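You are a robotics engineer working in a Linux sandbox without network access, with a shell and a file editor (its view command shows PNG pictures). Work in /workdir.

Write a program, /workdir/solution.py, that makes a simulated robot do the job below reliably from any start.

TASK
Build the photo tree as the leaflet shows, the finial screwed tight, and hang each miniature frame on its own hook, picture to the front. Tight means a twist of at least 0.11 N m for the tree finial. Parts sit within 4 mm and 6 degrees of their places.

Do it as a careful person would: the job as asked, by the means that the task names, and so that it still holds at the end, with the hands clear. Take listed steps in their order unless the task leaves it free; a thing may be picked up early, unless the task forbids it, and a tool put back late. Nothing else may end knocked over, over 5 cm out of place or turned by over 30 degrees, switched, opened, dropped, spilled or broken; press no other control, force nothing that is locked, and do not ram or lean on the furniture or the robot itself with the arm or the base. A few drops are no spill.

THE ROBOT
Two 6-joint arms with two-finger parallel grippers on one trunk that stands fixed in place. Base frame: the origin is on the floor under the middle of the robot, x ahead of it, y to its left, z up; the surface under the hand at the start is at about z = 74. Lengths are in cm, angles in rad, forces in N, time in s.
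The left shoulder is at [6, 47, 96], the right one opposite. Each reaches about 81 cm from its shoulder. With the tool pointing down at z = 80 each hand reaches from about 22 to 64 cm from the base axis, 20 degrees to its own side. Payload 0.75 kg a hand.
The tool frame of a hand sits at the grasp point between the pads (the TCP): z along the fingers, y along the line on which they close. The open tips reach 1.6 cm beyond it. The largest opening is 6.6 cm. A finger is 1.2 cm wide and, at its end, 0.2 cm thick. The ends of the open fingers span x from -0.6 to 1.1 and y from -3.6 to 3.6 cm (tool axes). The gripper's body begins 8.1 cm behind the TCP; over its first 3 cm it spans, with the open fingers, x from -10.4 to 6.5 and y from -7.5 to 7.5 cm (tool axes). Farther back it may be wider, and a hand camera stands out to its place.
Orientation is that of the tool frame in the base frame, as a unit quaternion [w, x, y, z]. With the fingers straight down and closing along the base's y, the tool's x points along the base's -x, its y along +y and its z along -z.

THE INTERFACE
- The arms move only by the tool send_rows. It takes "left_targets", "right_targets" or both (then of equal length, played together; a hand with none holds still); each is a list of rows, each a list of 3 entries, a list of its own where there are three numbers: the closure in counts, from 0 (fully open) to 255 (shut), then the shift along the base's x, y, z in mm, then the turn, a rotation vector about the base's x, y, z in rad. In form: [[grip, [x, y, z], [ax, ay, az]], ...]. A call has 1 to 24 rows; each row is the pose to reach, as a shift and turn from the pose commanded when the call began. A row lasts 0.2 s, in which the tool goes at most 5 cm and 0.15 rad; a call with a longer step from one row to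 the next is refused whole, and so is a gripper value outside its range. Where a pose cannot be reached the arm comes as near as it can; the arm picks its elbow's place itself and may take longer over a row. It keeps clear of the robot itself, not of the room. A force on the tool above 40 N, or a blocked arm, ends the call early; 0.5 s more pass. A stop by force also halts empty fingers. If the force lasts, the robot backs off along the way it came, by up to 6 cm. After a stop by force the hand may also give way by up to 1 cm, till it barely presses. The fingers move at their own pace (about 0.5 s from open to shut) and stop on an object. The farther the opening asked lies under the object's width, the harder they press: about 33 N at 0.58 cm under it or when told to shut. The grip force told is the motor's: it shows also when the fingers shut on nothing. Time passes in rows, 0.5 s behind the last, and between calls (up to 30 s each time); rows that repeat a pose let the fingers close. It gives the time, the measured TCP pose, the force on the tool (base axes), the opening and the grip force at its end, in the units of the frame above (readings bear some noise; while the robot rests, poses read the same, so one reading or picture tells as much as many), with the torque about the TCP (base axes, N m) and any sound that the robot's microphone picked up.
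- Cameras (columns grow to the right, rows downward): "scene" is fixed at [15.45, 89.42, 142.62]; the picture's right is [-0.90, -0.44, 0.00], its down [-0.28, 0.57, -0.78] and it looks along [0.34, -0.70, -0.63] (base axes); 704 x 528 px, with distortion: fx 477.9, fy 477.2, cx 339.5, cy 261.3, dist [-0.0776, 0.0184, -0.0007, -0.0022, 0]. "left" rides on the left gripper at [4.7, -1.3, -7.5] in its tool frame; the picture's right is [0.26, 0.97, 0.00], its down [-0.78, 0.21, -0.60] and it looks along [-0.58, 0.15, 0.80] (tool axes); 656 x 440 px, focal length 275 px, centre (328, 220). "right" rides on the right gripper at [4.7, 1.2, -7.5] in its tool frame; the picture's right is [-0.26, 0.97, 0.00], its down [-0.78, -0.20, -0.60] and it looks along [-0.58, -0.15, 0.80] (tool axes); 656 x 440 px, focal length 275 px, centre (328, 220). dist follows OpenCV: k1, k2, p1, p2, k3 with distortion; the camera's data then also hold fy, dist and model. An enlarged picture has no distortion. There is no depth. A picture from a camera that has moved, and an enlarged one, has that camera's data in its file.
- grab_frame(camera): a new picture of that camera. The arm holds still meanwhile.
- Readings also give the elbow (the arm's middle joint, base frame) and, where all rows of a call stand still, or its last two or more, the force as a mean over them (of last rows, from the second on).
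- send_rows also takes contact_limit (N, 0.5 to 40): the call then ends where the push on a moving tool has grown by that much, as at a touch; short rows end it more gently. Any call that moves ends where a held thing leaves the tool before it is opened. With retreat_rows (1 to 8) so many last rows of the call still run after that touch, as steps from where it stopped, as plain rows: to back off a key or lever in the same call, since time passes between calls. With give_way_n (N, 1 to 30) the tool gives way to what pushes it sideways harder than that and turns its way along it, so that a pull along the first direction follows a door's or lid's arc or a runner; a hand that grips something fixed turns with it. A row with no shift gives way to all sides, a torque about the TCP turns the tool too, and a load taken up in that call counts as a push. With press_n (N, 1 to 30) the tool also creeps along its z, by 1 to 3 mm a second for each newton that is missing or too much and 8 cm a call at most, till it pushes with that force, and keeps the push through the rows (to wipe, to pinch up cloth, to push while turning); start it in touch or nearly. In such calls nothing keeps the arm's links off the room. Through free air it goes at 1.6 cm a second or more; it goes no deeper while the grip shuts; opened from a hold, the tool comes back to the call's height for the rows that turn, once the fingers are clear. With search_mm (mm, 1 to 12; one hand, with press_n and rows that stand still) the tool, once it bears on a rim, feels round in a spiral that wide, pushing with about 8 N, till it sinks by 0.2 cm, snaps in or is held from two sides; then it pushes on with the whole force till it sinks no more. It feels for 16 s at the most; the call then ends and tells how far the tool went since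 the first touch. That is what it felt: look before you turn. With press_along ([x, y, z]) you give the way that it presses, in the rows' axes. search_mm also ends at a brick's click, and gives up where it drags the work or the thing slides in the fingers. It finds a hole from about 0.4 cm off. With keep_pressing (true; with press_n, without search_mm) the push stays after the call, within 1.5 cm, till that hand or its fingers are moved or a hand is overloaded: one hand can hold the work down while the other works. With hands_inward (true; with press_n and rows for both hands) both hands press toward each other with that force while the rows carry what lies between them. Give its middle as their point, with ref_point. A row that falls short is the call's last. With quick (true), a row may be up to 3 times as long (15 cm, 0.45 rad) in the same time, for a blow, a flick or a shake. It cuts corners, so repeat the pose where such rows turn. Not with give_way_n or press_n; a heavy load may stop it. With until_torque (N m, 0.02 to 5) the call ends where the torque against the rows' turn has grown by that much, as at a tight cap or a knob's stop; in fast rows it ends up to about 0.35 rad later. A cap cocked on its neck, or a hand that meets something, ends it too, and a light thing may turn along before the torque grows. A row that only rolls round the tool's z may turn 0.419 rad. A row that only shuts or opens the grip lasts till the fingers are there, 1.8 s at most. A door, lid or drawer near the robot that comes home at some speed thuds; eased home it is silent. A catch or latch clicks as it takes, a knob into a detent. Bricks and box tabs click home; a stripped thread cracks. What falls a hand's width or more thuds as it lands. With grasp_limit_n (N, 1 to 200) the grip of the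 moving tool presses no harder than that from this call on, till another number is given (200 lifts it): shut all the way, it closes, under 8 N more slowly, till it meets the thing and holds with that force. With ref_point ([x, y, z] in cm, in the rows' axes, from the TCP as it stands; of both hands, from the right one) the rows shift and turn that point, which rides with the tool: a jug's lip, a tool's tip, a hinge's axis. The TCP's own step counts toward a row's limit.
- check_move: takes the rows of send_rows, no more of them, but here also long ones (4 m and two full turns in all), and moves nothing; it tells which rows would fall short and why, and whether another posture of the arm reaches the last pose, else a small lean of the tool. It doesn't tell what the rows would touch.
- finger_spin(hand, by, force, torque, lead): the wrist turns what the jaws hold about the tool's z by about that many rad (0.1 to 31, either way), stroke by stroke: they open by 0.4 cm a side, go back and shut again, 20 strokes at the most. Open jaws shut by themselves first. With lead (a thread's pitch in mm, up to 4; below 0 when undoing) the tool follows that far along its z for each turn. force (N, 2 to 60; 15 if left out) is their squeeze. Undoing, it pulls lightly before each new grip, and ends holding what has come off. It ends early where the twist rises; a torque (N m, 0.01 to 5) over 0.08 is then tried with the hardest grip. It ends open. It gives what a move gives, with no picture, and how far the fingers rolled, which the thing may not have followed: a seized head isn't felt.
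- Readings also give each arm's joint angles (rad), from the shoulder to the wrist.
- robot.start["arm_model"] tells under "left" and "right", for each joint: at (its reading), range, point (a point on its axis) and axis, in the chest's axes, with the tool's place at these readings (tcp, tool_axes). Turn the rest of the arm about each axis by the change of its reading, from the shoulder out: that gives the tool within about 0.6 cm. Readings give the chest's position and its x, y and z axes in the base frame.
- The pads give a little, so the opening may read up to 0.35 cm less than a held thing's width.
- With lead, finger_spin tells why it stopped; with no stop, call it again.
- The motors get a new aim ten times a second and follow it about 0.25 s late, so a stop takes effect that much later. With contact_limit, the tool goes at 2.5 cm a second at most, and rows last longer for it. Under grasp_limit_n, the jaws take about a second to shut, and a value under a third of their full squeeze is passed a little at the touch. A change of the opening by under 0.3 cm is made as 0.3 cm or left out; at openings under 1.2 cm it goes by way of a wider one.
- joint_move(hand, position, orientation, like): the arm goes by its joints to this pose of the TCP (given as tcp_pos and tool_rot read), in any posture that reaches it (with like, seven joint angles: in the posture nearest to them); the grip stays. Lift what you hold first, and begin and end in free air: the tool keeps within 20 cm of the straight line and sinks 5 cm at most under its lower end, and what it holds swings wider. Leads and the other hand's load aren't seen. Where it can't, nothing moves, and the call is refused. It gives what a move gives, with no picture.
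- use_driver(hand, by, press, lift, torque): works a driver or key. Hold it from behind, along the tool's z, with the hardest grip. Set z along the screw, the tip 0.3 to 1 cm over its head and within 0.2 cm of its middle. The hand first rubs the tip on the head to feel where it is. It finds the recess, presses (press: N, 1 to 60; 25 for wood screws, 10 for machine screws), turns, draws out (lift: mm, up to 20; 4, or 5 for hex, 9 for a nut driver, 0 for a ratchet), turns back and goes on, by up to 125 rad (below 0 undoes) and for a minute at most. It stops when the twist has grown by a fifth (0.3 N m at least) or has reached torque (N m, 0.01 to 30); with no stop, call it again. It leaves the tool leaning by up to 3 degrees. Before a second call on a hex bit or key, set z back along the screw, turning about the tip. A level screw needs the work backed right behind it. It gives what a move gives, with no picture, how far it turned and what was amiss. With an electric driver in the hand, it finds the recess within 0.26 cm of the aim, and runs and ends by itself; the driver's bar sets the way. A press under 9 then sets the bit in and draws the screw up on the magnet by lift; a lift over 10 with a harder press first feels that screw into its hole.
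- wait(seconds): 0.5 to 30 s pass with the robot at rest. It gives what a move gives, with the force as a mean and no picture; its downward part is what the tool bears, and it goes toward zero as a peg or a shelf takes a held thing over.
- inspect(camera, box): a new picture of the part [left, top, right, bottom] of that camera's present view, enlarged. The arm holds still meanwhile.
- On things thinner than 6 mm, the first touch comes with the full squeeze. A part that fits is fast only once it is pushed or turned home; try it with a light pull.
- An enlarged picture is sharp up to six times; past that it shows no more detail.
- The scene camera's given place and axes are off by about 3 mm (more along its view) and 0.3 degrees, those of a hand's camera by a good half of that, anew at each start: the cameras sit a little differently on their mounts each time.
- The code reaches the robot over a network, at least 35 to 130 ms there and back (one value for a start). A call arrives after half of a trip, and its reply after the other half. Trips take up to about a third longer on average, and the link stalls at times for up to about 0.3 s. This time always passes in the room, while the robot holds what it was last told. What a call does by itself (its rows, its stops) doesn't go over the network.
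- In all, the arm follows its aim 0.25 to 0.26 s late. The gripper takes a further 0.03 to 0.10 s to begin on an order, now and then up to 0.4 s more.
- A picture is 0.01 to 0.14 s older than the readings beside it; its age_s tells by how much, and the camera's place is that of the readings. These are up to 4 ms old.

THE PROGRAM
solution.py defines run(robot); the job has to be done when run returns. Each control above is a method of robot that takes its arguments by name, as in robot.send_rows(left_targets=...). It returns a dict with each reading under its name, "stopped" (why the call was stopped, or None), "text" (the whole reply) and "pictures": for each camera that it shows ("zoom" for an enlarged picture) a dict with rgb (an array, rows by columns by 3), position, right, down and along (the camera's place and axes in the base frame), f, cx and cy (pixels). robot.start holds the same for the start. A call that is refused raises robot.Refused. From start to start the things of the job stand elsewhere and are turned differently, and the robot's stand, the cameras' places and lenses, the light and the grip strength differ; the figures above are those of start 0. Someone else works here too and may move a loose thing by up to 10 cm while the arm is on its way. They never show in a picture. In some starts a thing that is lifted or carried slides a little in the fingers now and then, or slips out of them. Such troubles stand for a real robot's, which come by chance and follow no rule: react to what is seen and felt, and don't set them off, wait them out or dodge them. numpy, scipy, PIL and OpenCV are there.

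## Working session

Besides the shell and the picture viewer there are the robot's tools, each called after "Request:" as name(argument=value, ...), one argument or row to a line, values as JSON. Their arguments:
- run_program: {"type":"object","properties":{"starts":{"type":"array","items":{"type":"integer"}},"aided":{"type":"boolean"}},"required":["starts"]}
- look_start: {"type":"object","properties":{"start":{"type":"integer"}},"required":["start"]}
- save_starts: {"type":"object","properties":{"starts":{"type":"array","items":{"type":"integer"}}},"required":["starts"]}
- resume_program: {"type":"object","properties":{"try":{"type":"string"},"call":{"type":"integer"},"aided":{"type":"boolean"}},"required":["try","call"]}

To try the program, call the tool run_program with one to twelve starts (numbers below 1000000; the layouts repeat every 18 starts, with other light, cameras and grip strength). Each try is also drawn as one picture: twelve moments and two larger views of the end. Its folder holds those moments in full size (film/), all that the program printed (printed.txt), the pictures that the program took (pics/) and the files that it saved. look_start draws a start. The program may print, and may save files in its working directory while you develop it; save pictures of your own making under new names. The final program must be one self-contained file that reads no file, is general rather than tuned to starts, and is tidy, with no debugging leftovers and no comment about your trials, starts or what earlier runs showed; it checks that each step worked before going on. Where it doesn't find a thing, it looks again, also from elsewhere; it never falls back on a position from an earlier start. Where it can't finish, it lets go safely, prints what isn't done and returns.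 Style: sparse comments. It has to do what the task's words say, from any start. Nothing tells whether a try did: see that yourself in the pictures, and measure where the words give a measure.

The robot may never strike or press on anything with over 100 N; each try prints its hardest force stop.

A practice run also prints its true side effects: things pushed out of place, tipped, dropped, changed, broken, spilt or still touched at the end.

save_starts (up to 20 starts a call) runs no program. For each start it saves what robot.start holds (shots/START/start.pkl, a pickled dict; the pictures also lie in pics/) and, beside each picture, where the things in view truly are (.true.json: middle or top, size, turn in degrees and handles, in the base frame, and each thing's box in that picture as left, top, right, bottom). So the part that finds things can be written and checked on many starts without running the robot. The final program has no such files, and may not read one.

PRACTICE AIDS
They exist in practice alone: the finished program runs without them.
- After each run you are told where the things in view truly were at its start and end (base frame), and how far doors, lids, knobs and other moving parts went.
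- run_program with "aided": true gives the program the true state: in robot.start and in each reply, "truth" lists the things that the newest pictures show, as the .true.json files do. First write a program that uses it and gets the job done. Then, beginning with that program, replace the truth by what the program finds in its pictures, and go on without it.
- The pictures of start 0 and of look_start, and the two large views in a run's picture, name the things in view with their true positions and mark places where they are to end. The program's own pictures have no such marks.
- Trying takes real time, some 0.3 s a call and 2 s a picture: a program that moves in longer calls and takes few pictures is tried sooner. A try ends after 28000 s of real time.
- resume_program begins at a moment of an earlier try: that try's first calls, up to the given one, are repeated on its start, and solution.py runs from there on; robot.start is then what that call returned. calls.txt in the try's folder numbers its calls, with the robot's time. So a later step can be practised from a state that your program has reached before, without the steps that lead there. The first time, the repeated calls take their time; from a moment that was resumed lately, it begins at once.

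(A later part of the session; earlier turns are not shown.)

Request:
run_program(
  starts=[43,46,49,51,52,53,57,66,68],
)

```text
start 43: the program ran to its end; ended at 1263 s after 863 calls; force stops 0; side effects: none; picture: runs/043_start43/film.png
truly, at the start (base frame, cm): plain trunk piece middle [56.6, 27.5, 79.1], turned -84.0 degrees; long branch middle [45.2, 52.3, 75.0], turned 178.0 degrees; plain trunk piece middle [49.6, 26.8, 79.1], turned -84.0 degrees; middle branch middle [48.9, 39.4, 77.5], turned 6.0 degrees; threaded trunk piece middle [42.7, 26.1, 78.8], turned -84.0 degrees; short branch middle [61.0, 33.3, 76.3], turned 174.0 degrees; title plate middle [37.6, -29.4, 76.0], turned -93.0 degrees; red miniature frame middle [46.1, -29.9, 78.6], turned -93.0 degrees; blue miniature frame middle [55.0, -22.0, 78.6], turned -93.0 degrees; green miniature frame middle [45.6, -38.2, 78.6], turned -93.0 degrees; yellow miniature frame middle [54.5, -30.3, 78.6], turned -93.0 degrees; white miniature frame middle [54.1, -38.6, 78.6], turned -93.0 degrees; purple miniature frame middle [46.5, -21.6, 78.6], turned -93.0 degrees; tree finial middle [36.7, 24.4, 76.1], turned 51.0 degrees; miniature board middle [45.1, -29.8, 74.8], turned -93.0 degrees; tree foot middle [50.0, 2.0, 75.8], turned -90.0 degrees
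truly, at the end (base frame, cm): plain trunk piece middle [36.0, 5.8, 80.5], turned -76.0 degrees; long branch middle [35.1, 5.6, 84.0], turned -78.0 degrees; plain trunk piece middle [35.9, 5.8, 88.0], turned -74.0 degrees; middle branch middle [35.1, 5.5, 91.5], turned -75.0 degrees; threaded trunk piece middle [35.9, 5.8, 95.2], turned -75.0 degrees; short branch middle [35.0, 5.6, 99.0], turned -76.0 degrees; title plate middle [31.9, 4.8, 76.6], turned -77.0 degrees; red miniature frame middle [31.9, 19.2, 81.5], turned -78.0 degrees; blue miniature frame middle [37.8, -8.2, 81.5], turned -78.0 degrees; green miniature frame middle [32.3, 14.7, 89.0], turned -75.0 degrees; yellow miniature frame middle [37.2, -3.7, 89.0], turned -76.0 degrees; white miniature frame middle [33.5, 10.4, 96.5], turned -77.0 degrees; purple miniature frame middle [35.8, 0.6, 96.5], turned -77.0 degrees; tree finial middle [35.9, 5.8, 100.0], turned 91.0 degrees; branch board middle [45.2, 35.9, 75.4], turned -84.0 degrees; miniature board middle [45.2, -29.8, 74.8], turned -93.0 degrees
calls 863 wall 1619 cpu 190

start 46: the program ran to its end; ended at 1447 s after 951 calls; force stops 0; side effects: pt white is still touched; picture: runs/043_start46/film.png
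truly, at the start (base frame, cm): plain trunk piece middle [55.8, 28.4, 79.1], turned -94.0 degrees; long branch middle [46.2, 50.2, 76.3], turned -33.0 degrees; plain trunk piece middle [48.8, 28.9, 79.1], turned -94.0 degrees; middle branch middle [38.2, 34.8, 76.3], turned 175.0 degrees; threaded trunk piece middle [41.8, 29.5, 78.8], turned -94.0 degrees; short branch middle [57.3, 22.4, 75.7], turned 169.0 degrees; title plate middle [36.6, -31.4, 76.0], turned -95.0 degrees; red miniature frame middle [45.0, -32.2, 78.6], turned -95.0 degrees; blue miniature frame middle [54.2, -24.7, 78.6], turned -95.0 degrees; green miniature frame middle [44.3, -40.5, 78.6], turned -95.0 degrees; yellow miniature frame middle [53.5, -32.9, 78.6], turned -95.0 degrees; white miniature frame middle [52.8, -41.2, 78.6], turned -95.0 degrees; purple miniature frame middle [45.8, -23.9, 78.6], turned -95.0 degrees; tree finial middle [36.2, 21.6, 75.5], turned 67.0 degrees; tree foot middle [50.0, 2.0, 75.8], turned -90.0 degrees; miniature board middle [44.0, -32.1, 74.8], turned -95.0 degrees
truly, at the end (base frame, cm): plain trunk piece middle [34.9, 6.4, 88.1], turned -80.0 degrees; long branch middle [34.4, 6.1, 84.0], turned -80.0 degrees; plain trunk piece middle [35.4, 6.1, 80.6], turned -79.0 degrees; middle branch middle [33.8, 6.4, 91.5], turned -80.0 degrees; threaded trunk piece middle [34.4, 6.7, 95.3], turned -80.0 degrees; short branch middle [33.2, 6.7, 98.9], turned -82.0 degrees; title plate middle [31.5, 5.2, 76.6], turned -79.0 degrees; red miniature frame middle [31.8, 19.8, 80.8], turned -80.0 degrees; blue miniature frame middle [36.4, -7.7, 82.2], turned -79.0 degrees; green miniature frame middle [30.9, 15.6, 88.4], turned -80.0 degrees; yellow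 miniature frame middle [34.1, -3.1, 89.4], turned -82.0 degrees; white miniature frame middle [30.0, 10.8, 99.8], turned -84.0 degrees; purple miniature frame middle [45.8, -24.0, 78.6], turned -95.0 degrees; tree finial middle [34.0, 6.9, 100.0], turned 74.0 degrees; tree foot middle [35.6, 6.0, 75.8], turned -79.0 degrees; branch board middle [46.0, 38.7, 75.4], turned -95.0 degrees
TROUBLE 892 ['yellow'] Trouble('the white frame misses its hook') 
TROUBLE 951 ['yellow'] Trouble('the yellow is nowhere to be seen') 
CRASH call:2500 < send:963 < drive:1002 < go:1293 < park:1328 < recover:2410 <run_path>._Enough: enough
calls 951 wall 1904 cpu 223

start 49: the program ran to its end; ended at 651 s after 408 calls; force stops 0; side effects: none; picture: runs/043_start49/film.png
truly, at the start (base frame, cm): plain trunk piece middle [60.1, 19.2, 79.1], turned -95.0 degrees; long branch middle [50.0, 45.6, 75.0], turned -174.0 degrees; plain trunk piece middle [53.1, 19.8, 79.1], turned -95.0 degrees; middle branch middle [54.7, 32.4, 77.5], turned -5.0 degrees; threaded trunk piece middle [46.1, 20.4, 78.8], turned -95.0 degrees; short branch middle [68.3, 20.8, 75.0], turned 80.0 degrees; title plate middle [42.1, -40.6, 76.0], turned -93.0 degrees; red miniature frame middle [50.6, -41.0, 78.6], turned -93.0 degrees; blue miniature frame middle [59.5, -33.1, 78.6], turned -93.0 degrees; green miniature frame middle [50.2, -49.3, 78.6], turned -93.0 degrees; yellow miniature frame middle [59.1, -41.4, 78.6], turned -93.0 degrees; white miniature frame middle [58.7, -49.7, 78.6], turned -93.0 degrees; purple miniature frame middle [51.0, -32.7, 78.6], turned -93.0 degrees; tree finial middle [41.4, 21.2, 76.1], turned -152.0 degrees; miniature board middle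 [49.6, -41.0, 74.8], turned -93.0 degrees; tree foot middle [55.0, -8.0, 75.8], turned -90.0 degrees
truly, at the end (base frame, cm): plain trunk piece middle [38.5, 7.4, 80.5], turned -71.0 degrees; long branch middle [37.7, 7.1, 84.0], turned -71.0 degrees; plain trunk piece middle [38.5, 7.4, 88.0], turned -71.0 degrees; middle branch middle [37.7, 7.0, 91.5], turned -70.0 degrees; threaded trunk piece middle [38.5, 7.3, 95.2], turned -72.0 degrees; short branch middle [67.0, 7.9, 75.0], turned 27.0 degrees; title plate middle [42.1, -40.6, 76.0], turned -93.0 degrees; red miniature frame middle [50.6, -41.0, 78.6], turned -93.0 degrees; blue miniature frame middle [59.5, -33.1, 78.6], turned -93.0 degrees; green miniature frame middle [50.2, -49.3, 78.6], turned -93.0 degrees; yellow miniature frame middle [59.1, -41.4, 78.6], turned -93.0 degrees; white miniature frame middle [58.7, -49.7, 78.6], turned -93.0 degrees; purple miniature frame middle [51.0, -32.7, 78.6], turned -93.0 degrees; tree finial middle [41.3, 21.2, 76.1], turned -152.0 degrees; branch board middle [50.4, 29.6, 75.4], turned -95.0 degrees; tree foot middle [38.5, 7.4, 75.8], turned -71.0 degrees
TROUBLE 323 ['threaded trunk'] short 
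TROUBLE 345 ['threaded trunk'] short 
TROUBLE 366 ['threaded trunk'] short 
TROUBLE 386 ['threaded trunk'] short 
TROUBLE 396 ['threaded trunk'] Trouble('no way to handle the short') 
TROUBLE 399 ['threaded trunk'] Trouble('no way to handle the short') 
TROUBLE 402 ['threaded trunk'] Trouble('no way to handle the short') 
TROUBLE 405 ['threaded trunk'] Trouble('no way to handle the short') 
TROUBLE 408 ['threaded trunk'] Trouble('no way to handle the short') 
Not done: short, plate, finial, red, blue, green, yellow, white, purple
calls 408 wall 890 cpu 155

start 51: the program ran to its end; ended at 572 s after 418 calls; force stops 0; side effects: none; picture: runs/043_start51/film.png
truly, at the start (base frame, cm): plain trunk piece middle [59.0, 14.1, 79.1], turned -94.0 degrees; long branch middle [44.8, 39.2, 75.7], turned 176.0 degrees; plain trunk piece middle [52.0, 14.6, 79.1], turned -94.0 degrees; middle branch middle [53.3, 27.1, 77.5], turned -4.0 degrees; threaded trunk piece middle [45.0, 15.0, 78.8], turned -94.0 degrees; short branch middle [67.9, 17.6, 75.7], turned -17.0 degrees; title plate middle [43.5, -39.3, 76.0], turned -102.0 degrees; red miniature frame middle [51.8, -41.2, 78.6], turned -102.0 degrees; blue miniature frame middle [61.9, -34.9, 78.6], turned -102.0 degrees; green miniature frame middle [50.0, -49.3, 78.6], turned -102.0 degrees; yellow miniature frame middle [60.1, -43.0, 78.6], turned -102.0 degrees; white miniature frame middle [58.3, -51.1, 78.6], turned -102.0 degrees; purple miniature frame middle [53.6, -33.1, 78.6], turned -102.0 degrees; tree finial middle [42.8, 20.1, 76.1], turned -117.0 degrees; miniature board middle [50.8, -41.0, 74.8], turned -102.0 degrees; branch board middle [49.1, 24.3, 75.4], turned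 -94.0 degrees
truly, at the end (base frame, cm): plain trunk piece middle [36.4, 5.1, 88.0], turned -78.0 degrees; long branch middle [35.5, 4.9, 84.0], turned -78.0 degrees; plain trunk piece middle [36.4, 5.1, 80.5], turned -78.0 degrees; middle branch middle [35.5, 4.8, 91.5], turned -77.0 degrees; threaded trunk piece middle [36.4, 5.0, 95.2], turned -77.0 degrees; short branch middle [35.5, 4.8, 99.0], turned -78.0 degrees; title plate middle [43.5, -39.3, 76.0], turned -102.0 degrees; red miniature frame middle [51.8, -41.2, 78.6], turned -102.0 degrees; blue miniature frame middle [61.9, -34.9, 78.6], turned -102.0 degrees; green miniature frame middle [50.0, -49.3, 78.6], turned -102.0 degrees; yellow miniature frame middle [60.1, -43.0, 78.6], turned -102.0 degrees; white miniature frame middle [58.3, -51.1, 78.6], turned -102.0 degrees; purple miniature frame middle [53.6, -33.1, 78.6], turned -102.0 degrees; tree finial middle [42.9, 19.9, 76.1], turned -117.0 degrees; miniature board middle [50.8, -41.0, 74.8], turned -102.0 degrees; branch board middle [49.2, 24.1, 75.4], turned -94.0 degrees
TROUBLE 386 ['threaded trunk'] Stopped('the left arm fell short') 
TROUBLE 389 ['short'] Trouble('no way to handle the plate') 
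TROUBLE 392 ['short'] Trouble('no way to handle the plate') 
TROUBLE 395 ['short'] Trouble('no way to handle the plate') 
TROUBLE 398 ['short'] Trouble('no way to handle the plate') 
TROUBLE 401 ['short'] Trouble('no way to handle the plate') 
TROUBLE 404 ['short'] Trouble('no way to handle the plate') 
TROUBLE 407 ['short'] Trouble('no way to handle the plate') 
TROUBLE 410 ['short'] Trouble('no way to handle the plate') 
TROUBLE 413 ['short'] Trouble('no way to handle the plate') 
Not done: plate, finial, red, blue, green, yellow, white, purple
calls 418 wall 744 cpu 100

start 52: the program ran to its end; ended at 1833 s after 1203 calls; force stops 0; side effects: pt blue is still touched; picture: runs/043_start52/film.png
truly, at the start (base frame, cm): plain trunk piece middle [52.9, 39.8, 79.1], turned -88.0 degrees; long branch middle [29.5, 56.8, 76.3], turned -86.0 degrees; plain trunk piece middle [45.9, 39.5, 79.1], turned -88.0 degrees; middle branch middle [46.0, 52.2, 77.5], turned 2.0 degrees; threaded trunk piece middle [38.9, 39.3, 78.8], turned -88.0 degrees; short branch middle [58.7, 35.2, 75.8], turned 89.0 degrees; title plate middle [31.3, -15.7, 76.0], turned -95.0 degrees; red miniature frame middle [39.7, -16.5, 78.6], turned -95.0 degrees; blue miniature frame middle [48.9, -8.9, 78.6], turned -95.0 degrees; green miniature frame middle [39.0, -24.7, 78.6], turned -95.0 degrees; yellow miniature frame middle [48.2, -17.2, 78.6], turned -95.0 degrees; white miniature frame middle [47.5, -25.5, 78.6], turned -95.0 degrees; purple miniature frame middle [40.5, -8.2, 78.6], turned -95.0 degrees; tree finial middle [31.3, 37.8, 76.1], turned 107.0 degrees; tree foot middle [45.0, 12.0, 75.8], turned -90.0 degrees; branch board middle [42.1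, 48.9, 75.4], turned -88.0 degrees
truly, at the end (base frame, cm): plain trunk piece middle [53.7, -2.9, 77.5], turned -13.0 degrees; long branch middle [40.6, 6.4, 84.1], turned -61.0 degrees; plain trunk piece middle [41.5, 6.6, 80.6], turned -61.0 degrees; middle branch middle [53.4, 0.5, 80.1], turned -16.0 degrees; threaded trunk piece middle [66.9, 7.8, 75.2], turned 37.0 degrees; short branch middle [64.6, 10.7, 76.2], turned 37.0 degrees; red miniature frame middle [33.9, 18.6, 80.1], turned -55.0 degrees; blue miniature frame middle [46.8, -14.3, 90.9], turned -107.0 degrees; green miniature frame middle [39.9, -23.4, 78.6], turned -99.0 degrees; yellow miniature frame middle [49.5, -16.4, 78.6], turned -99.0 degrees; white miniature frame middle [48.3, -24.7, 78.6], turned -99.0 degrees; purple miniature frame middle [42.4, -6.8, 78.6], turned -99.0 degrees; tree finial middle [64.0, 11.5, 75.3], turned 37.0 degrees; miniature board middle [40.2, -15.0, 74.8], turned -99.0 degrees; tree leaflet middle [67.7, -20.5, 87.3], turned -89.0 degrees; tree foot middle [41.6, 6.4, 75.8], turned -61.0 degrees
TROUBLE 538 ['short'] plate 
TROUBLE 546 ['short'] Trouble('no way to handle the plate') 
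TROUBLE 549 ['short'] Trouble('no way to handle the plate') 
TROUBLE 552 ['short'] Trouble('no way to handle the plate') 
TROUBLE 564 ['short'] plate 
TROUBLE 1024 ['red'] blue 
TROUBLE 1054 ['red'] blue 
TROUBLE 1082 ['red'] Trouble('no way to handle the finial') 
TROUBLE 1203 ['red'] Trouble('the threaded trunk is nowhere to be seen') 
CRASH call:2500 < send:963 < drive:1002 < go:1293 < park:1328 < recover:2410 <run_path>._Enough: enough
calls 1203 wall 2468 cpu 414

start 53: the program ran to its end; ended at 808 s after 620 calls; force stops 0; side effects: none; picture: runs/043_start53/film.png
truly, at the start (base frame, cm): plain trunk piece middle [51.1, 26.0, 79.1], turned -95.0 degrees; long branch middle [31.0, 48.8, 76.3], turned -91.0 degrees; plain trunk piece middle [44.2, 26.7, 79.1], turned -95.0 degrees; middle branch middle [47.4, 48.5, 76.3], turned 116.0 degrees; threaded trunk piece middle [37.2, 27.4, 78.8], turned -95.0 degrees; short branch middle [49.9, 28.7, 76.2], turned 167.0 degrees; title plate middle [31.5, -27.0, 76.0], turned -90.0 degrees; red miniature frame middle [40.0, -27.0, 78.6], turned -90.0 degrees; blue miniature frame middle [48.5, -18.7, 78.6], turned -90.0 degrees; green miniature frame middle [39.9, -35.3, 78.6], turned -90.0 degrees; yellow miniature frame middle [48.5, -27.0, 78.6], turned -90.0 degrees; white miniature frame middle [48.4, -35.3, 78.6], turned -90.0 degrees; purple miniature frame middle [40.0, -18.7, 78.6], turned -90.0 degrees; tree finial middle [30.4, 26.6, 76.1], turned -48.0 degrees; tree foot middle [45.0, 7.0, 75.8], turned -90.0 degrees; miniature board middle [39.0, -27.0, 74.8], turned -90.0 degrees
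truly, at the end (base frame, cm): plain trunk piece middle [36.2, 5.7, 80.5], turned -82.0 degrees; long branch middle [35.4, 5.5, 84.0], turned -83.0 degrees; plain trunk piece middle [36.3, 5.7, 88.0], turned -84.0 degrees; middle branch middle [35.4, 5.6, 91.5], turned -85.0 degrees; threaded trunk piece middle [36.3, 5.7, 95.2], turned -86.0 degrees; short branch middle [35.4, 5.6, 99.0], turned -86.0 degrees; title plate middle [31.1, 5.5, 77.4], turned -78.0 degrees; red miniature frame middle [39.7, -26.7, 78.6], turned -91.0 degrees; blue miniature frame middle [48.3, -18.5, 78.6], turned -91.0 degrees; green miniature frame middle [39.6, -35.0, 78.6], turned -91.0 degrees; yellow miniature frame middle [48.2, -26.8, 78.6], turned -91.0 degrees; white miniature frame middle [48.1, -35.1, 78.6], turned -91.0 degrees; purple miniature frame middle [39.8, -18.4, 78.6], turned -91.0 degrees; tree finial middle [30.4, 26.6, 76.1], turned -48.0 degrees; branch board middle [41.6, 36.5, 75.4], turned -95.0 degrees; miniature board middle [38.7, -26.7, 74.8], turned -91.0 degrees
TROUBLE 377 ['threaded trunk'] short 
TROUBLE 414 ['threaded trunk'] short 
TROUBLE 452 ['threaded trunk'] short 
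TROUBLE 571 ['short'] Stopped('the right arm fell short') 
TROUBLE 593 ['short'] Stopped('the right arm fell short') 
TROUBLE 596 ['short'] Trouble('no way to handle the plate') 
TROUBLE 599 ['short'] Trouble('no way to handle the plate') 
TROUBLE 602 ['short'] Trouble('no way to handle the plate') 
TROUBLE 605 ['short'] Trouble('no way to handle the plate') 
TROUBLE 608 ['short'] Trouble('no way to handle the plate') 
TROUBLE 611 ['short'] Trouble('no way to handle the plate') 
TROUBLE 614 ['short'] Trouble('no way to handle the plate') 
Not done: plate, finial, red, blue, green, yellow, white, purple
calls 620 wall 1234 cpu 170

start 57: the program ran to its end; ended at 1531 s after 1204 calls; force stops 0; side effects: none; picture: runs/043_start57/film.png
truly, at the start (base frame, cm): plain trunk piece middle [53.2, 36.1, 79.1], turned -104.0 degrees; long branch middle [47.6, 56.7, 77.5], turned -14.0 degrees; plain trunk piece middle [46.5, 37.8, 79.1], turned -104.0 degrees; middle branch middle [50.0, 49.9, 77.5], turned -14.0 degrees; threaded trunk piece middle [39.7, 39.5, 78.8], turned -104.0 degrees; short branch middle [62.0, 38.9, 75.7], turned -20.0 degrees; title plate middle [37.1, -16.6, 76.0], turned -96.0 degrees; red miniature frame middle [45.5, -17.5, 78.6], turned -96.0 degrees; blue miniature frame middle [54.8, -10.2, 78.6], turned -96.0 degrees; green miniature frame middle [44.6, -25.8, 78.6], turned -96.0 degrees; yellow miniature frame middle [54.0, -18.4, 78.6], turned -96.0 degrees; white miniature frame middle [53.1, -26.7, 78.6], turned -96.0 degrees; purple miniature frame middle [46.4, -9.3, 78.6], turned -96.0 degrees; tree finial middle [35.4, 45.0, 76.1], turned -119.0 degrees; miniature board middle [44.5, -17.4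, 74.8], turned -96.0 degrees; tree foot middle [50.0, 12.0, 75.8], turned -90.0 degrees
truly, at the end (base frame, cm): plain trunk piece middle [37.3, 6.3, 80.5], turned -77.0 degrees; long branch middle [36.4, 6.1, 84.0], turned -78.0 degrees; plain trunk piece middle [37.3, 6.4, 88.0], turned -77.0 degrees; middle branch middle [36.4, 6.2, 91.5], turned -78.0 degrees; threaded trunk piece middle [37.3, 6.3, 95.2], turned -77.0 degrees; short branch middle [36.4, 6.2, 99.0], turned -80.0 degrees; title plate middle [33.2, 5.5, 76.6], turned -77.0 degrees; red miniature frame middle [33.1, 19.7, 81.5], turned -77.0 degrees; blue miniature frame middle [39.1, -7.6, 81.5], turned -77.0 degrees; green miniature frame middle [34.2, 15.4, 89.0], turned -79.0 degrees; yellow miniature frame middle [37.8, -3.2, 89.0], turned -79.0 degrees; white miniature frame middle [35.0, 11.0, 96.5], turned -79.0 degrees; purple miniature frame middle [42.9, -37.3, 74.5], turned 147.0 degrees; tree finial middle [37.3, 6.4, 100.0], turned -180.0 degrees; miniature board middle [44.4, -17.8, 74.8], turned -97.0 degrees
TROUBLE 153 ['lower trunk'] Stopped('stopped in row 9 (left hand): the held thing left the tool; t 
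TROUBLE 995 ['white'] purple 
TROUBLE 1071 ['white'] purple 
TROUBLE 1084 ['white'] purple 
TROUBLE 1097 ['white'] purple 
TROUBLE 1110 ['white'] purple 
TROUBLE 1123 ['white'] purple 
TROUBLE 1136 ['white'] purple 
TROUBLE 1176 ['white'] purple 
TROUBLE 1200 ['white'] purple 
Not done: purple
calls 1204 wall 2075 cpu 321

start 66: the program ran to its end; ended at 1503 s after 1108 calls; force stops 0; side effects: none; picture: runs/043_start66/film.png
truly, at the start (base frame, cm): plain trunk piece middle [64.5, 28.4, 79.1], turned -89.0 degrees; long branch middle [40.0, 25.9, 76.3], turned -83.0 degrees; plain trunk piece middle [57.5, 28.3, 79.1], turned -89.0 degrees; middle branch middle [57.7, 40.9, 77.5], turned 1.0 degrees; threaded trunk piece middle [50.5, 28.1, 78.8], turned -89.0 degrees; short branch middle [71.4, 28.5, 75.7], turned -64.0 degrees; title plate middle [48.9, -27.1, 76.0], turned -92.0 degrees; red miniature frame middle [57.4, -27.4, 78.6], turned -92.0 degrees; blue miniature frame middle [66.3, -19.5, 78.6], turned -92.0 degrees; green miniature frame middle [57.1, -35.7, 78.6], turned -92.0 degrees; yellow miniature frame middle [65.9, -27.8, 78.6], turned -92.0 degrees; white miniature frame middle [65.6, -36.1, 78.6], turned -92.0 degrees; purple miniature frame middle [57.8, -19.1, 78.6], turned -92.0 degrees; tree finial middle [46.5, 33.6, 76.1], turned -36.0 degrees; miniature board middle [56.4, -27.4, 74.8], turned -92.0 degrees
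truly, at the end (base frame, cm): plain trunk piece middle [41.2, 8.4, 80.5], turned -70.0 degrees; long branch middle [40.4, 8.1, 84.0], turned -69.0 degrees; plain trunk piece middle [41.2, 8.4, 88.0], turned -67.0 degrees; middle branch middle [40.4, 8.1, 91.5], turned -69.0 degrees; threaded trunk piece middle [41.2, 8.4, 95.2], turned -66.0 degrees; short branch middle [40.3, 8.1, 99.0], turned -69.0 degrees; title plate middle [37.2, 7.0, 76.6], turned -70.0 degrees; red miniature frame middle [35.1, 21.1, 81.5], turned -69.0 degrees; blue miniature frame middle [45.1, -5.1, 81.5], turned -69.0 degrees; green miniature frame middle [36.6, 16.9, 89.0], turned -69.0 degrees; yellow miniature frame middle [43.3, -0.9, 89.0], turned -69.0 degrees; white miniature frame middle [38.2, 12.7, 96.5], turned -69.0 degrees; purple miniature frame middle [41.7, 3.3, 96.5], turned -69.0 degrees; tree finial middle [41.1, 8.4, 100.0], turned -113.0 degrees; branch board middle [53.6, 37.7, 75.4], turned -89.0 degrees; tree foot middle [41.2, 8.4, 75.8], turned -70.0 degrees
TROUBLE 117 [] Stopped('stopped in row 18 (left hand): the held thing left the tool;  
calls 1108 wall 1885 cpu 224

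start 68: the program ran to its end; ended at 1452 s after 1078 calls; force stops 0; side effects: none; picture: runs/043_start68/film.png
truly, at the start (base frame, cm): plain trunk piece middle [65.2, 16.2, 79.1], turned -101.0 degrees; long branch middle [58.4, 36.4, 77.5], turned -11.0 degrees; plain trunk piece middle [58.3, 17.5, 79.1], turned -101.0 degrees; middle branch middle [61.2, 29.8, 77.5], turned -11.0 degrees; threaded trunk piece middle [51.4, 18.8, 78.8], turned -101.0 degrees; short branch middle [64.5, 23.0, 77.5], turned -11.0 degrees; title plate middle [47.9, -38.0, 76.0], turned -91.0 degrees; red miniature frame middle [56.4, -38.1, 78.6], turned -91.0 degrees; blue miniature frame middle [65.0, -29.9, 78.6], turned -91.0 degrees; green miniature frame middle [56.3, -46.4, 78.6], turned -91.0 degrees; yellow miniature frame middle [64.9, -38.2, 78.6], turned -91.0 degrees; white miniature frame middle [64.8, -46.5, 78.6], turned -91.0 degrees; purple miniature frame middle [56.5, -29.8, 78.6], turned -91.0 degrees; tree finial middle [48.6, 24.9, 76.1], turned -147.0 degrees; miniature board middle [55.4, -38.1, 74.8], turned -91.0 degrees; tree foot middle [60.0, -3.0, 75.8], turned -90.0 degrees
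truly, at the end (base frame, cm): plain trunk piece middle [41.2, 8.2, 88.0], turned -70.0 degrees; long branch middle [40.4, 8.0, 84.0], turned -73.0 degrees; plain trunk piece middle [41.3, 8.2, 80.5], turned -70.0 degrees; middle branch middle [40.4, 7.9, 91.5], turned -72.0 degrees; threaded trunk piece middle [41.2, 8.2, 95.2], turned -69.0 degrees; short branch middle [40.3, 7.9, 99.0], turned -72.0 degrees; title plate middle [37.3, 6.9, 76.6], turned -70.0 degrees; red miniature frame middle [35.9, 21.2, 81.5], turned -72.0 degrees; blue miniature frame middle [44.2, -5.5, 81.5], turned -73.0 degrees; green miniature frame middle [37.0, 16.8, 89.0], turned -69.0 degrees; yellow miniature frame middle [42.9, -1.2, 89.0], turned -71.0 degrees; white miniature frame middle [38.4, 12.5, 96.5], turned -73.0 degrees; purple miniature frame middle [41.5, 3.0, 96.5], turned -72.0 degrees; tree finial middle [41.2, 8.2, 100.0], turned -126.0 degrees; tree foot middle [41.3, 8.2, 75.8], turned -70.0 degrees
calls 1078 wall 1800 cpu 193
```

```bash
cd /workdir && for s in 43 46 49 51 52 53 57 66 68; do echo "== $s"; grep -E "calibrat|DISTRUST|ASTRAY" runs/043_start$s/notes.txt | cut -c1-190 | head -14; done
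```

```text
== 43
[16] calibrated {'red': '0.78', 'blue': '0.84', 'green': '0.72', 'yellow': '0.83', 'purple': '0.76', 'plate': '0.95', 'frame ': '0.80'} [ 11.   9. -14. -24.  21.  -5.]
[21] calibrated {'red': '0.76', 'blue': '0.78', 'green': '0.68', 'yellow': '0.74', 'white': '0.83', 'purple': '0.87', 'plate': '0.93', 'frame ': '0.75'} [ 11.  12. -15. -24.  22.  -5.]
[29] calibrated {'lower ': '0.86', 'upper ': '0.88', 'thread': '0.88', 'branch': '0.74'} [ -9. -11.  12.  -7. -35.  20.]
[34] calibrated {'lower ': '0.90', 'upper ': '0.85', 'branch': '0.81'} [ -8. -11.  12.  -8. -36.  21.]
== 46
[16] calibrated {'red': '0.72', 'blue': '0.74', 'green': '0.70', 'yellow': '0.79', 'purple': '0.76', 'plate': '0.95', 'frame ': '0.74'} [-44.  -6.  -1.  96. -20. -18.]
[21] calibrated {'red': '0.69', 'blue': '0.68', 'green': '0.68', 'white': '0.80', 'purple': '0.86', 'plate': '0.93', 'frame ': '0.64'} [-44.  -5.  -0. 100. -21. -20.]
[29] calibrated {'lower ': '0.70', 'upper ': '0.78', 'thread': '0.84', 'branch': '0.77'} [-36.  18. -28.  73.  21.  -7.]
[34] calibrated {'lower ': '0.80', 'upper ': '0.78', 'branch': '0.83'} [-37.  20. -28.  75.  21.  -9.]
[215] DISTRUST left 0.58 0.58
== 49
[16] calibrated {'red': '0.78', 'blue': '0.84', 'green': '0.72', 'yellow': '0.89', 'purple': '0.77', 'plate': '0.97', 'frame ': '0.86'} [  4. -11.  12.  27. -35. -17.]
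[21] calibrated {'red': '0.72', 'blue': '0.84', 'green': '0.69', 'yellow': '0.80', 'white': '0.85', 'purple': '0.87', 'plate': '0.95', 'frame ': '0.80'} [  3. -10.  12.  27. -36. -19.]
[29] calibrated {'upper ': '0.87', 'thread': '0.83', 'branch': '0.76'} [-19. -15.  19.  22. -22.  21.]
[34] calibrated {'lower ': '0.85', 'upper ': '0.82', 'branch': '0.83'} [-19. -14.  18.  22. -23.  21.]
== 51
[16] calibrated {'red': '0.75', 'blue': '0.83', 'green': '0.70', 'yellow': '0.81', 'purple': '0.80', 'plate': '0.95', 'frame ': '0.77'} [-11.   2.  -6.  16.   9. -25.]
[21] calibrated {'red': '0.76', 'blue': '0.73', 'green': '0.72', 'yellow': '0.74', 'white': '0.82', 'purple': '0.83', 'plate': '0.90', 'frame ': '0.67'} [-12.   2.  -5.  18.   8. -27.]
[29] calibrated {'upper ': '0.80', 'thread': '0.82', 'branch': '0.71'} [ -2.   6. -10. -14.  28.   7.]
[34] calibrated {'lower ': '0.85', 'upper ': '0.79', 'branch': '0.78'} [ -2.   8. -10. -13.  28.   8.]
[386] ASTRAY [-0.01  0.04 -0.   -0.    0.03 -0.01] [ 0.85  0.23  1.56  0.34  0.85 -0.65] dth: 2.48
== 52
[16] calibrated {'red': '0.75', 'blue': '0.84', 'green': '0.70', 'yellow': '0.85', 'purple': '0.79', 'plate': '0.98', 'frame ': '0.78'} [  4. -26.  36.  12. -24. -60.]
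[21] calibrated {'red': '0.74', 'blue': '0.81', 'green': '0.70', 'yellow': '0.77', 'white': '0.76', 'purple': '0.79', 'plate': '0.92', 'frame ': '0.68'} [  2. -26.  35.  13. -23. -63.]
[29] calibrated {'lower ': '0.85', 'upper ': '0.82', 'thread': '0.96', 'branch': '0.78'} [ 14. -10.  10.  -1.   5. -24.]
[34] calibrated {'lower ': '0.84', 'upper ': '0.83', 'branch': '0.84'} [ 13.  -8.   9.  -1.   4. -26.]
[221] DISTRUST left 0.57 0.71
[222] DISTRUST left 0.59 0.73
[457] DISTRUST right 0.5 0.51
[460] DISTRUST right 0.54 0.55
[472] DISTRUST right 0.6 0.61
[519] DISTRUST right 0.32 0.0
[528] DISTRUST right 0.34 0.25
[537] DISTRUST right 0.35 0.35
[873] DISTRUST right 0.52 0.73
[953] DISTRUST right 0.57 0.56
== 53
[14] DISTRUST right 0.54 0.78
[16] calibrated {'red': '0.76', 'blue': '0.81', 'green': '0.73', 'yellow': '0.84', 'white': '0.53', 'purple': '0.81', 'plate': '0.95', 'frame ': '0.80'} [  5.  -9.  13.  18. -16. -34.]
[21] calibrated {'red': '0.76', 'blue': '0.80', 'green': '0.68', 'white': '0.82', 'plate': '0.91', 'frame ': '0.72'} [  3.  -8.  11.  18. -14. -36.]
[29] calibrated {'lower ': '0.69', 'thread': '0.75', 'branch': '0.72'} [-14.  -6.   6.  28.  11. -19.]
[34] calibrated {'lower ': '0.72', 'upper ': '0.74', 'branch': '0.74'} [-16.  -5.   6.  30.  10. -22.]
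[351] DISTRUST left 0.37 0.42
[353] DISTRUST left 0.44 0.5
[372] DISTRUST left 0.43 0.43
[373] DISTRUST left 0.6 0.63
[374] DISTRUST left 0.39 0.37
[375] DISTRUST left 0.58 0.65
[376] DISTRUST left 0.46 0.5
[397] DISTRUST left 0.48 0.63
[398] DISTRUST left 0.35 0.36
== 57
[14] DISTRUST right 0.52 0.52
[16] DISTRUST right 0.54 0.72
[16] calibrated {'red': '0.72', 'blue': '0.70', 'green': '0.58', 'yellow': '0.74', 'white': '0.41', 'purple': '0.70', 'plate': '0.86', 'frame ': '0.75'} [ 45. -20.  41. -73. -24. -12.]
[21] calibrated {'red': '0.69', 'blue': '0.56', 'green': '0.67', 'yellow': '0.60', 'white': '0.78', 'purple': '0.77', 'plate': '0.91', 'frame ': '0.67'} [ 38. -25.  50. -69. -31. -21.]
[29] calibrated {'upper ': '0.86', 'thread': '0.78', 'branch': '0.71'} [-7. -6.  8. 26. 12. -6.]
[34] calibrated {'upper ': '0.82', 'branch': '0.72'} [ -9.  -7.  10.  30.   9. -12.]
[153] ASTRAY [ 0.   -0.02 -0.01 -0.    0.   -0.01] [-0.23  0.5   1.76 -0.04  0.87 -0.47] stopped in row 9 (left hand): the held thing left the tool; the commanded pose is now the measured on
[952] DISTRUST right 0.56 0.45
[955] DISTRUST right 0.58 0.59
[966] DISTRUST right 0.47 0.75
[970] DISTRUST right 0.59 0.53
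[980] DISTRUST right 0.55 0.54
[983] DISTRUST right 0.56 0.62
[989] DISTRUST right 0.58 0.55
== 66
[14] DISTRUST right 0.48 0.49
[16] DISTRUST right 0.5 0.51
[16] calibrated {'red': '0.62', 'blue': '0.74', 'green': '0.55', 'yellow': '0.76', 'white': '0.38', 'purple': '0.22', 'plate': '0.58', 'frame ': '0.35'} [ 38.   8. -25. -68.  51. -24.]
[19] DISTRUST right 0.51 0.52
[21] DISTRUST right 0.51 0.52
[21] calibrated {'red': '0.55', 'blue': '0.77', 'green': '0.40', 'white': '0.78', 'purple': '0.26', 'plate': '0.67', 'frame ': '0.42'} [ 40.  10. -26. -73.  52. -25.]
[29] calibrated {'lower ': '0.83', 'upper ': '0.83', 'thread': '0.84', 'branch': '0.76'} [-30. -26.  37.  56. -41. -30.]
[34] calibrated {'lower ': '0.78', 'upper ': '0.84', 'branch': '0.76'} [-30. -25.  36.  57. -43. -30.]
[115] ASTRAY [ 0.1  -0.08  0.13  0.    0.1   0.2 ] [ 0.98  0.9   1.29 -0.95  0.89 -1.38] stopped in row 18 (left hand): the held thing left the tool; the commanded pose is now the measured o
[442] DISTRUST right 0.45 0.76
[890] DISTRUST right 0.59 0.67
== 68
[16] calibrated {'red': '0.74', 'blue': '0.79', 'green': '0.67', 'yellow': '0.81', 'white': '0.62', 'purple': '0.77', 'plate': '0.94', 'frame ': '0.71'} [-20.  -6.   6.  62.   5.  17.]
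[21] calibrated {'red': '0.71', 'blue': '0.76', 'green': '0.67', 'white': '0.79', 'plate': '0.92', 'frame ': '0.66'} [-21.  -5.   4.  64.   6.  16.]
[29] calibrated {'upper ': '0.88', 'thread': '0.83', 'branch': '0.68'} [ -8. -11.  17.  19. -18. -27.]
[34] calibrated {'upper ': '0.78', 'branch': '0.78'} [ -8. -10.  17.  19. -19. -29.]
[402] DISTRUST right 0.58 0.68
[447] DISTRUST right 0.56 0.72
```

```bash
cd /workdir && cat src/h_plan.py; cat dev/why.py
```

```text
# ---------------------------------------------------------------- grasps and where parts may rest

BACK_OFF = 4.5


class Grasp:
    """A tool pose in a part's axes. A positive pitch puts the hand's camera on the lower side."""

    def __init__(self, point, closing, down, pitch, width, cost, spare=1.6, pinch=PINCH, firm=True):
        self.T = pointing(point, down, closing) @ turn(Y, -pitch) @ pose(-pinch)
        self.width, self.cost, self.wide, self.firm = width, cost, min(width + spare, OPEN), firm


class Berth:
    """A seat, in its owner's axes, with the shifts that lead a part from there into free air."""

    def __init__(self, kind, owner, seat, way, cost=0.0, depth=0.0, pivot=None):
        self.kind, self.owner, self.seat, self.shifts, self.cost, self.depth = kind, owner, seat, way, cost, depth
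        self.pivot, self.back = pivot, 2.6 if kind == "stud" else BACK_OFF

    @property
    def base(self):
        return plumb(self.owner.T, self.pivot)

    @property
    def T(self):
        return self.base @ self.seat

    @property
    def way(self):
        return [self.base @ pose(d) @ self.seat for d in self.shifts]


def peg(owner, seat, depth, cost=0.0):
    return Berth("peg", owner, seat, [Z * (depth + 2.0)], cost, depth)


def stud(trunk):
    """The finial slides half way down its stud before the thread takes."""
    return Berth("stud", trunk, shift(z=TRUNK_TOP + HUB_TOP + 0.5), [Z * 2.0], depth=0.5)


def hook(branch, side):
    x, z = KNOTS[branch.name][-1]
    prong, way = np.array([side * x, -1.3, z]), [Z * 1.05, np.array([0, -3.4, 1.05])]
    return Berth("hook", branch, pose(prong - Z * 7.415), way, pivot=prong)


def around(axis, start, step=15):
    return [rot(axis * a * DEG) @ start for a in range(0, 360, step)]


def makeshifts(points, closings, width, cost=3, **kw):
    """Grasps from all sides. They serve to move a part that lies badly to where it can be taken properly."""
    return [Grasp(point, way * c, down, 0, width, cost, 1.3, firm=False, **kw) for point, c in itertools.product(points, closings)
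            for way in (-1, 1) for down in around(c, pointing(point, c)[:3, 0], 12)]


def trunk_grasps(part):
    low = 6.56 if part.model is THREADED_TRUNK else 7.05
    out = [Grasp(Z * (low + np.cos((abs(p) - 45) * DEG) * 0.71), c, -Z, p, 0.9, abs(p - 25) / 25)
           for c in around(Z, X, 90) for p in range(-45, 61, 10)]
    if tilt_of(part.T) > 30:
        across = unit(cross(part.T[2, :3], Z))
        out += makeshifts([Z * 5.2, Z * 3.5, Z * 1.2], [rot(Z * a * DEG) @ across for a in (-20, 0, 20)], 2.05)
    return out


def branch_grasps(part):
    out = [Grasp(Z * 0.78, c, -Z, p, 2.19, abs(p - 5) / 25) for c in (Y, -Y) for p in range(-50, 51, 10)]
    out += [Grasp(Z * 0.78, rot(Z * a * DEG) @ c, -Z, p, 2.4, 4, 1.9, firm=False)
            for c in (Y, -Y) for a in (-20, 20) for p in range(-50, 51, 10)]
    out += makeshifts([(0, -0.6, 0.6), (0, 0.6, 0.6)], [Z], HUB_TOP)
    (x0, z0), (x1, z1), (x, z) = KNOTS[part.name]
    for side in (-1, 1):
        if part.name == "short":
            # Its leaf lies on the rod, so the fingers must close nearly across the leaf.
            along = unit(np.array([side * (x1 - x0), 0, z1 - z0]))
            out += makeshifts([(side * (x0 + x1) / 2, 0, (z0 + z1) / 2)], [rot(along * a * DEG) @ Y for a in (-16, 0, 16)], 0.69)
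            out += makeshifts([(side * x, -1.25, z)], [rot(Y * a * DEG) @ X for a in (-30, -15, 0, 15, 30)], 0.38)
        else:
            along = unit(np.array([side * (x0 - 0.9), 0, z0 - 0.6]))
            out += makeshifts([(side * (x0 / 2 + 0.65), 0, z0 / 2 + 0.3)], around(along, Y, 20)[:9], 0.69)
    return out


def finial_grasps(part):
    start = unit(cross(part.T[2, :3], Z)) if tilt_of(part.T) > 20 else X
    return makeshifts([Z * 1.5], [Z], 3.0) + [Grasp(Z * 2.0, c, -Z, p, 2.56, min(abs(p) / 15, 2), pinch=Z * 0.7)
                                              for c in around(Z, start, 30) for p in range(-180, 180, 6)]


def edge_grasps(height, width, cost):
    return [Grasp(Z * height, -way * X, -Z, way * p, width, cost + min(abs(p - 40) / 40, 2) + (way < 0) * 0.5)
            for way in (1, -1) for p in range(-180, 180, 6)]


def frame_grasps(part):
    out = edge_grasps(4.6, 5.2, 0) + edge_grasps(3.6, 5.2, 0.5)
    if part.tumbled:
        out += makeshifts([Z * 1.2], [X], 5.2) + makeshifts(grid((-1.9, 1.9), [0], [2.9]), [Z], 5.8)
        out += makeshifts(grid((-1.9, 1.9), [0], (0.8, 5.0)), [Y], 0.92)
    return out


def plate_grasps(part):
    out = [Grasp((x, 0, 2.15), c, -Z, p, 0.36, 1.5) for x in (-2, 0, 2) for c in (Y, -Y) for p in range(-45, 46, 15)]
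    if part.tumbled:
        out += makeshifts(grid((-2.2, 0, 2.2), [0], [1.4]), [Z], 2.8) + makeshifts(grid((-2.2, 2.2), [0], (0.65, 2.15)), [Y], 0.36)
    return edge_grasps(2.05, 6.0, 0) + out


def foot_grasps(part):
    sides = [(c, 0.9, 0) for c in around(Z, X, 90)] + [(c, 1.2, 6) for c in around(Z, unit(X + Y), 90)]
    return [Grasp(Z * 2.85, c, -Z, p, width, cost + abs(p) / 30, firm=not cost) for c, width, cost in sides for p in range(-40, 61, 10)]


def grasps_of(part):
    """The grasps for a part as it lies, raised a little where the fingertips would reach under it.

    Those cost more that have failed, or from which the hand's camera sees the part edge on."""
    kinds = {"trunk": trunk_grasps, "branch": branch_grasps, "finial": finial_grasps, "frame": frame_grasps,
             "plate": plate_grasps, "foot": foot_grasps}
    grasps, up = kinds[part.kind](part), part.T[2, :3]
    floor = (part.model.points @ up).min() + 0.14
    for grasp in grasps:
        lack = floor - (apply(grasp.T, finger_model(round(grasp.wide, 1)).points) @ up).min()
        if 0 < lack < 0.65:
            grasp.T, grasp.cost = pose(up * lack) @ grasp.T, grasp.cost + 4 * lack
        eye = apply(grasp.T, HAND_EYE)
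        aside = {"finial": norm(eye[:2]), "frame": abs(eye[1]), "plate": abs(eye[1])}.get(part.kind, np.inf)
        grasp.cost += 6 * (aside < 3) + 3 * sum(abs(T - grasp.T).max() < 0.3 for T in part.failed)
    return grasps


class Planner:
    """Finds the grasps and resting places by which a part gets from where it is to one of its goals."""

    def __init__(self, site, part, holder=None):
        self.part, self.holder = part, holder
        self.rooms = {arm: Room(site, arm, [part]) for arm in site.arms}
        for arm, room in self.rooms.items():
            other = site.other(arm)
            room.other = other.balls(other.rest if other is holder else other.parked())
        self.options = list(itertools.product(site.arms, grasps_of(part)))
        if holder:
            self.options.append((holder, holder.grasp))
            holder.grasp.T = inv(part.local)

    def rough(self, berth):
        """The cost of each grasp at this berth, from reach and the table alone."""
        cost = np.empty(len(self.options))
        for arm in self.rooms:
            mine = np.array([a is arm for a, _ in self.options])
            G = np.array([g.T for a, g in self.options if a is arm])
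            tool = berth.T @ G
            strain = np.max([arm.strain(T) for T in (tool, tool @ shift(z=-berth.back), berth.way[-1] @ G)], 0).min(-1)
            lowest = (tool[:, 2, :3] @ palm_model(arm.side).points.T).min(1) + tool[:, 2, 3]
            cost[mine] = np.where((lowest > TABLE + 0.3) & (tool[:, 2, 2] < 0.55), strain + 6 * np.maximum(tool[:, 2, 2], 0), np.inf)
        return cost + berth.cost + [g.cost / 2 + 16 * (berth.kind != "table" and not g.firm) for _, g in self.options]

    def squeeze(self, berth, arm, grasp):
        """The added cost for tight room at this berth, infinite where the hand does not fit."""
        room, tool = self.rooms[arm], berth.T @ grasp.T
        wide, shut = finger_model(round(grasp.wide, 1)), finger_model(round(grasp.width, 1))
        tips, body, held = 0.6, 1.5, arm is self.holder and grasp is arm.grasp
        for model, least in ((wide, 0.08), (shut, -0.25), (palm_model(arm.side), 0.08)):
            if not held and model.clearance(apply(inv(grasp.T), self.part.model.cloud), 1) < least:
                return np.inf
        poses = [(wide, tool @ shift(z=-back)) for back in (0, 1, 2, berth.back)]
        for a, b in zip([berth.T] + berth.way, berth.way):
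            poses += [(shut, (a + (b - a) * t) @ grasp.T) for t in (0.5, 1)]
        tools = np.array([T for _, T in poses])
        if np.isinf(arm.strain(tools).max(0)).all():
            return np.inf
        for (model, T), angles in zip(poses, arm.angles(tools)):
            tips, body = min(tips, room.clearance(model, T, 0.6)), min(body, room.body(angles[0], 1.5))
            if tips < 0.08 - 0.15 * held or body < 0.25 - 0.15 * held:
                return np.inf
        return 3 * (0.6 - tips) + 2 * (1.5 - body)

    def plan(self, start, goals, stops=(), hops=1):
        """The first arm and grasp, the berth to bring the part to, and the whole cost. None if there is no way."""
        berths = ([start] if start else []) + list(goals) + list(stops)
        first, last = int(bool(start)), int(bool(start)) + len(goals)
        cost, checked = np.array([self.rough(b) for b in berths]), set()
        held = np.r_[np.full(len(self.options) - 1, np.inf), 0]
        for _ in range(1500):
            taken, left = [cost[0] if start else held], []
            for _ in range(hops):
                left.append(taken[-1] + cost)
                arrival = left[-1][last:].min(1, initial=np.inf)[:, None] + 4
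                taken.append((arrival + cost[last:]).min(0, initial=np.inf))
            hop = int(np.argmin([total[first:last].min() for total in left]))
            b = first + left[hop][first:last].min(1).argmin()
            if not np.isfinite(left[hop][b].min()):
                return None
            edges, whole = [], left[hop][b].min()
            for k in range(hop, -1, -1):
                g, target = left[k][b].argmin(), b
                b = last + (left[k - 1][last:].min(1) + cost[last:, g]).argmin() if k else 0
                edges += [(target, g)] + ([(b, g)] if k or start else [])
            fresh = [edge for edge in edges if edge not in checked]
            if not fresh:
                return *self.options[g], berths[target], whole
            for b, g in fresh:
                cost[b, g] += self.squeeze(berths[b], *self.options[g])
                checked.add((b, g))
        return None


# why.py RUN:CALL name : why the planner finds no way
import sys; sys.path.insert(0,'/workdir/dev')
from make import *
import types,time
exec(build())
def why(spec,name):
    job=_load(snapshot(spec),types.SimpleNamespace()); part=job.parts[name]
    print('==',spec,name,np.round(apply(part.T,part.model.centre),1),'axes',np.round(part.T[:3,:3].T,2).tolist(),'parent',getattr(part.parent,'name',None),'foot',np.round(job.foot.T[:2,3],1))
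    holder=next((a for a in job.arms if a.held is part),None)
    P=Planner(job,part,holder); goals=job.goals_for(name)
    if not holder:
        start=job.berth_of(part); c=P.rough(start); ok=[i for i in np.flatnonzero(np.isfinite(c))]
        good=[i for i in ok if np.isfinite(P.squeeze(start,*P.options[i]))]
        print('options',len(c),'rough',len(ok),'fit',len(good))
    t=time.time(); f=job.plan(part,goals,[]); print(f and (f[0].name,f[2].kind,np.round(f[2].T[:3,3],1),round(f[3],1)),round(time.time()-t,1))
    return job
if __name__=='__main__':
    for a,b in zip(sys.argv[1::2],sys.argv[2::2]): why(a,b)
```

```bash
cd /workdir && grep -E "site|foot|TROUBLE|plan plate|SNAP" runs/043_start51/notes.txt | cut -c1-200 | head -40; echo; grep -E "site|foot|TROUBLE|plan plate" runs/043_start52/notes.txt | cut -c1-200 | head -50
```

```text
[40] candidate foot [55. -8. 74.] 0.64 scene
[44] pinned foot [55.  -7.9 75.8] -90 0 [0.79, 0.85]
[74] SNAP foot
[74] site 36.69999999999988 5.029653325234406 20.0 16.4
[74] site 36.69999999999988 5.029653325234406 12.0 15.8
[74] site 36.69999999999988 4.288526131728872 20.0 15.9
[74] site 36.69999999999988 4.288526131728872 12.0 16.5
[80] confirm foot 0.86 [ 0.3 -0.7  0. ]
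[84] confirm foot 0.81 [-0.1 -0.1  0. ]
[88] gripped foot 0.88 0.9 [ 0.2  0.6  0.7 -0.2  0.3  0.1]
[100] pinned foot [36.2  5.1 75.8] -78 0 [0.79]
[100] foot [-5.3  0.7 -0.   0.  -0.   0.2]
[100] SNAP lower trunk
[114] SNAP lower trunk in hand
[143] SNAP long
[162] SNAP long in hand
[190] SNAP upper trunk
[204] SNAP upper trunk in hand
[254] SNAP middle
[268] SNAP middle in hand
[293] SNAP threaded trunk
[307] SNAP threaded trunk in hand
[351] SNAP short
[366] SNAP short in hand
[386] TROUBLE Stopped('the left arm fell short')  moved:956 < send:963 < jaws:1059 < let_go:1920 < leave:1927
[386] SNAP trouble
[389] SNAP short
[389] SNAP plate
[389] TROUBLE Trouble('no way to handle the plate')  bring:2071 < mount:2362 < work:2420 < build:2445
[389] SNAP trouble
[392] SNAP plate
[392] TROUBLE Trouble('no way to handle the plate')  bring:2071 < mount:2362 < work:2420 < build:2445
[392] SNAP trouble
[395] SNAP plate
[395] TROUBLE Trouble('no way to handle the plate')  bring:2071 < mount:2362 < work:2420 < build:2445
[395] SNAP trouble
[398] SNAP plate
[398] TROUBLE Trouble('no way to handle the plate')  bring:2071 < mount:2362 < work:2420 < build:2445
[398] SNAP trouble
[401] SNAP plate

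[40] candidate foot [44.6 11.4 74. ] 0.72 scene
[44] pinned foot [44.5 11.5 75.8] -90 0 [0.86, 0.82]
[77] SNAP foot
[77] site 36.5 6.125191131945336 20.0 99.2
[77] site 36.5 6.125191131945336 12.0 48.6
[77] site 36.5 4.884088517521079 20.0 65.2
[77] site 36.5 4.884088517521079 12.0 63.6
[77] site 36.5 7.379929328684938 20.0 99.2
[77] site 36.5 7.379929328684938 12.0 45.7
[77] site 36.5 4.145478651605494 20.0 66.0
[77] site 36.5 4.145478651605494 12.0 64.4
[77] site 36.5 8.649641461910683 20.0 92.6
[77] site 36.5 8.649641461910683 12.0 46.7
[77] site 38.0 7.288540696670438 20.0 99.2
[77] site 38.0 7.288540696670438 12.0 100.1
[77] site 38.0 6.012196936161608 20.0 99.5
[77] site 38.0 6.012196936161608 12.0 99.8
[77] site 38.0 8.581254575402909 20.0 41.4
[77] site 38.0 8.581254575402909 12.0 91.6
[77] site 38.0 5.253622911682498 20.0 41.8
[77] site 38.0 5.253622911682498 12.0 64.4
[77] site 38.0 9.892049369441054 20.0 42.0
[77] site 38.0 9.892049369441054 12.0 42.2
[77] site 39.5 8.5454814098525 20.0 41.4
[77] site 39.5 8.5454814098525 12.0 92.0
[77] site 39.5 7.228779249311444 20.0 41.3
[77] site 39.5 7.228779249311444 12.0 100.2
[77] site 39.5 9.881945094065074 20.0 42.3
[77] site 39.5 9.881945094065074 12.0 42.1
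[77] site 39.5 6.447441511046428 20.0 41.7
[77] site 39.5 6.447441511046428 12.0 100.9
[77] site 39.5 11.240385908122555 20.0 42.1
[77] site 39.5 11.240385908122555 12.0 62.7
[81] confirm foot 0.86 [0.  0.2 0. ]
[85] confirm foot 0.85 [-0.  0.  0.]
[89] gripped foot 0.88 0.9 [ 1.  -0.7 -0.2  0.3  0.1 -0. ]
[98] pinned foot [39.5  7.5 75.8] -70 0 [0.83, 0.85]
[98] foot [-0.5  3.1  0.  -0.  -0.   0.2]
[338] plan plate right ('peg', array([ 30.6, -16.1,  74.6])) [-1.    0.    0.    0.    0.1  -0.99] 16.7
[356] plan plate right ('peg', array([ 30.7, -16.1,  74.6])) [-1.    0.    0.   -0.    0.09 -1.  ] 16.4
[420] plan plate right goal [ 1.    0.    0.    0.    0.41 -0.91] 11.3
[435] plan plate right goal [ 1.   -0.01  0.01  0.02  0.44 -0.9 ] 5.5
[538] TROUBLE Missing(<<run_path>.Thing object at 0x7f247420ac50>) plate watch:1805 < leave:1930 < set_down:2038 < mount:2362 < work:2420
[546] TROUBLE Trouble('no way to handle the plate')  bring:2071 < mount:2362 < work:2420 < build:2445
[549] TROUBLE Trouble('no way to handle the plate')  bring:2071 < mount:2362 < work:2420 < build:2445
[552] TROUBLE Trouble('no way to handle the plate')  bring:2071 < mount:2362 < work:2420 < build:2445
[564] TROUBLE Missing(<<run_path>.Thing object at 0x7f247420ac50>) plate shove:2132 < bring:2070 < mount:2362 < work:2420 < build:2445
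[572] plan plate left goal [-1.    0.    0.    0.    0.81 -0.59] 7.0
[588] plan plate left goal [-1.   -0.   -0.01  0.    0.82 -0.57] 2.8
[1024] TROUBLE Missing(<<run_path>.Thing object at 0x7f247422b5b0>) blue watch:1805 < measure:1949 < hang:2014 < set_down:2031 < mount:2362
```

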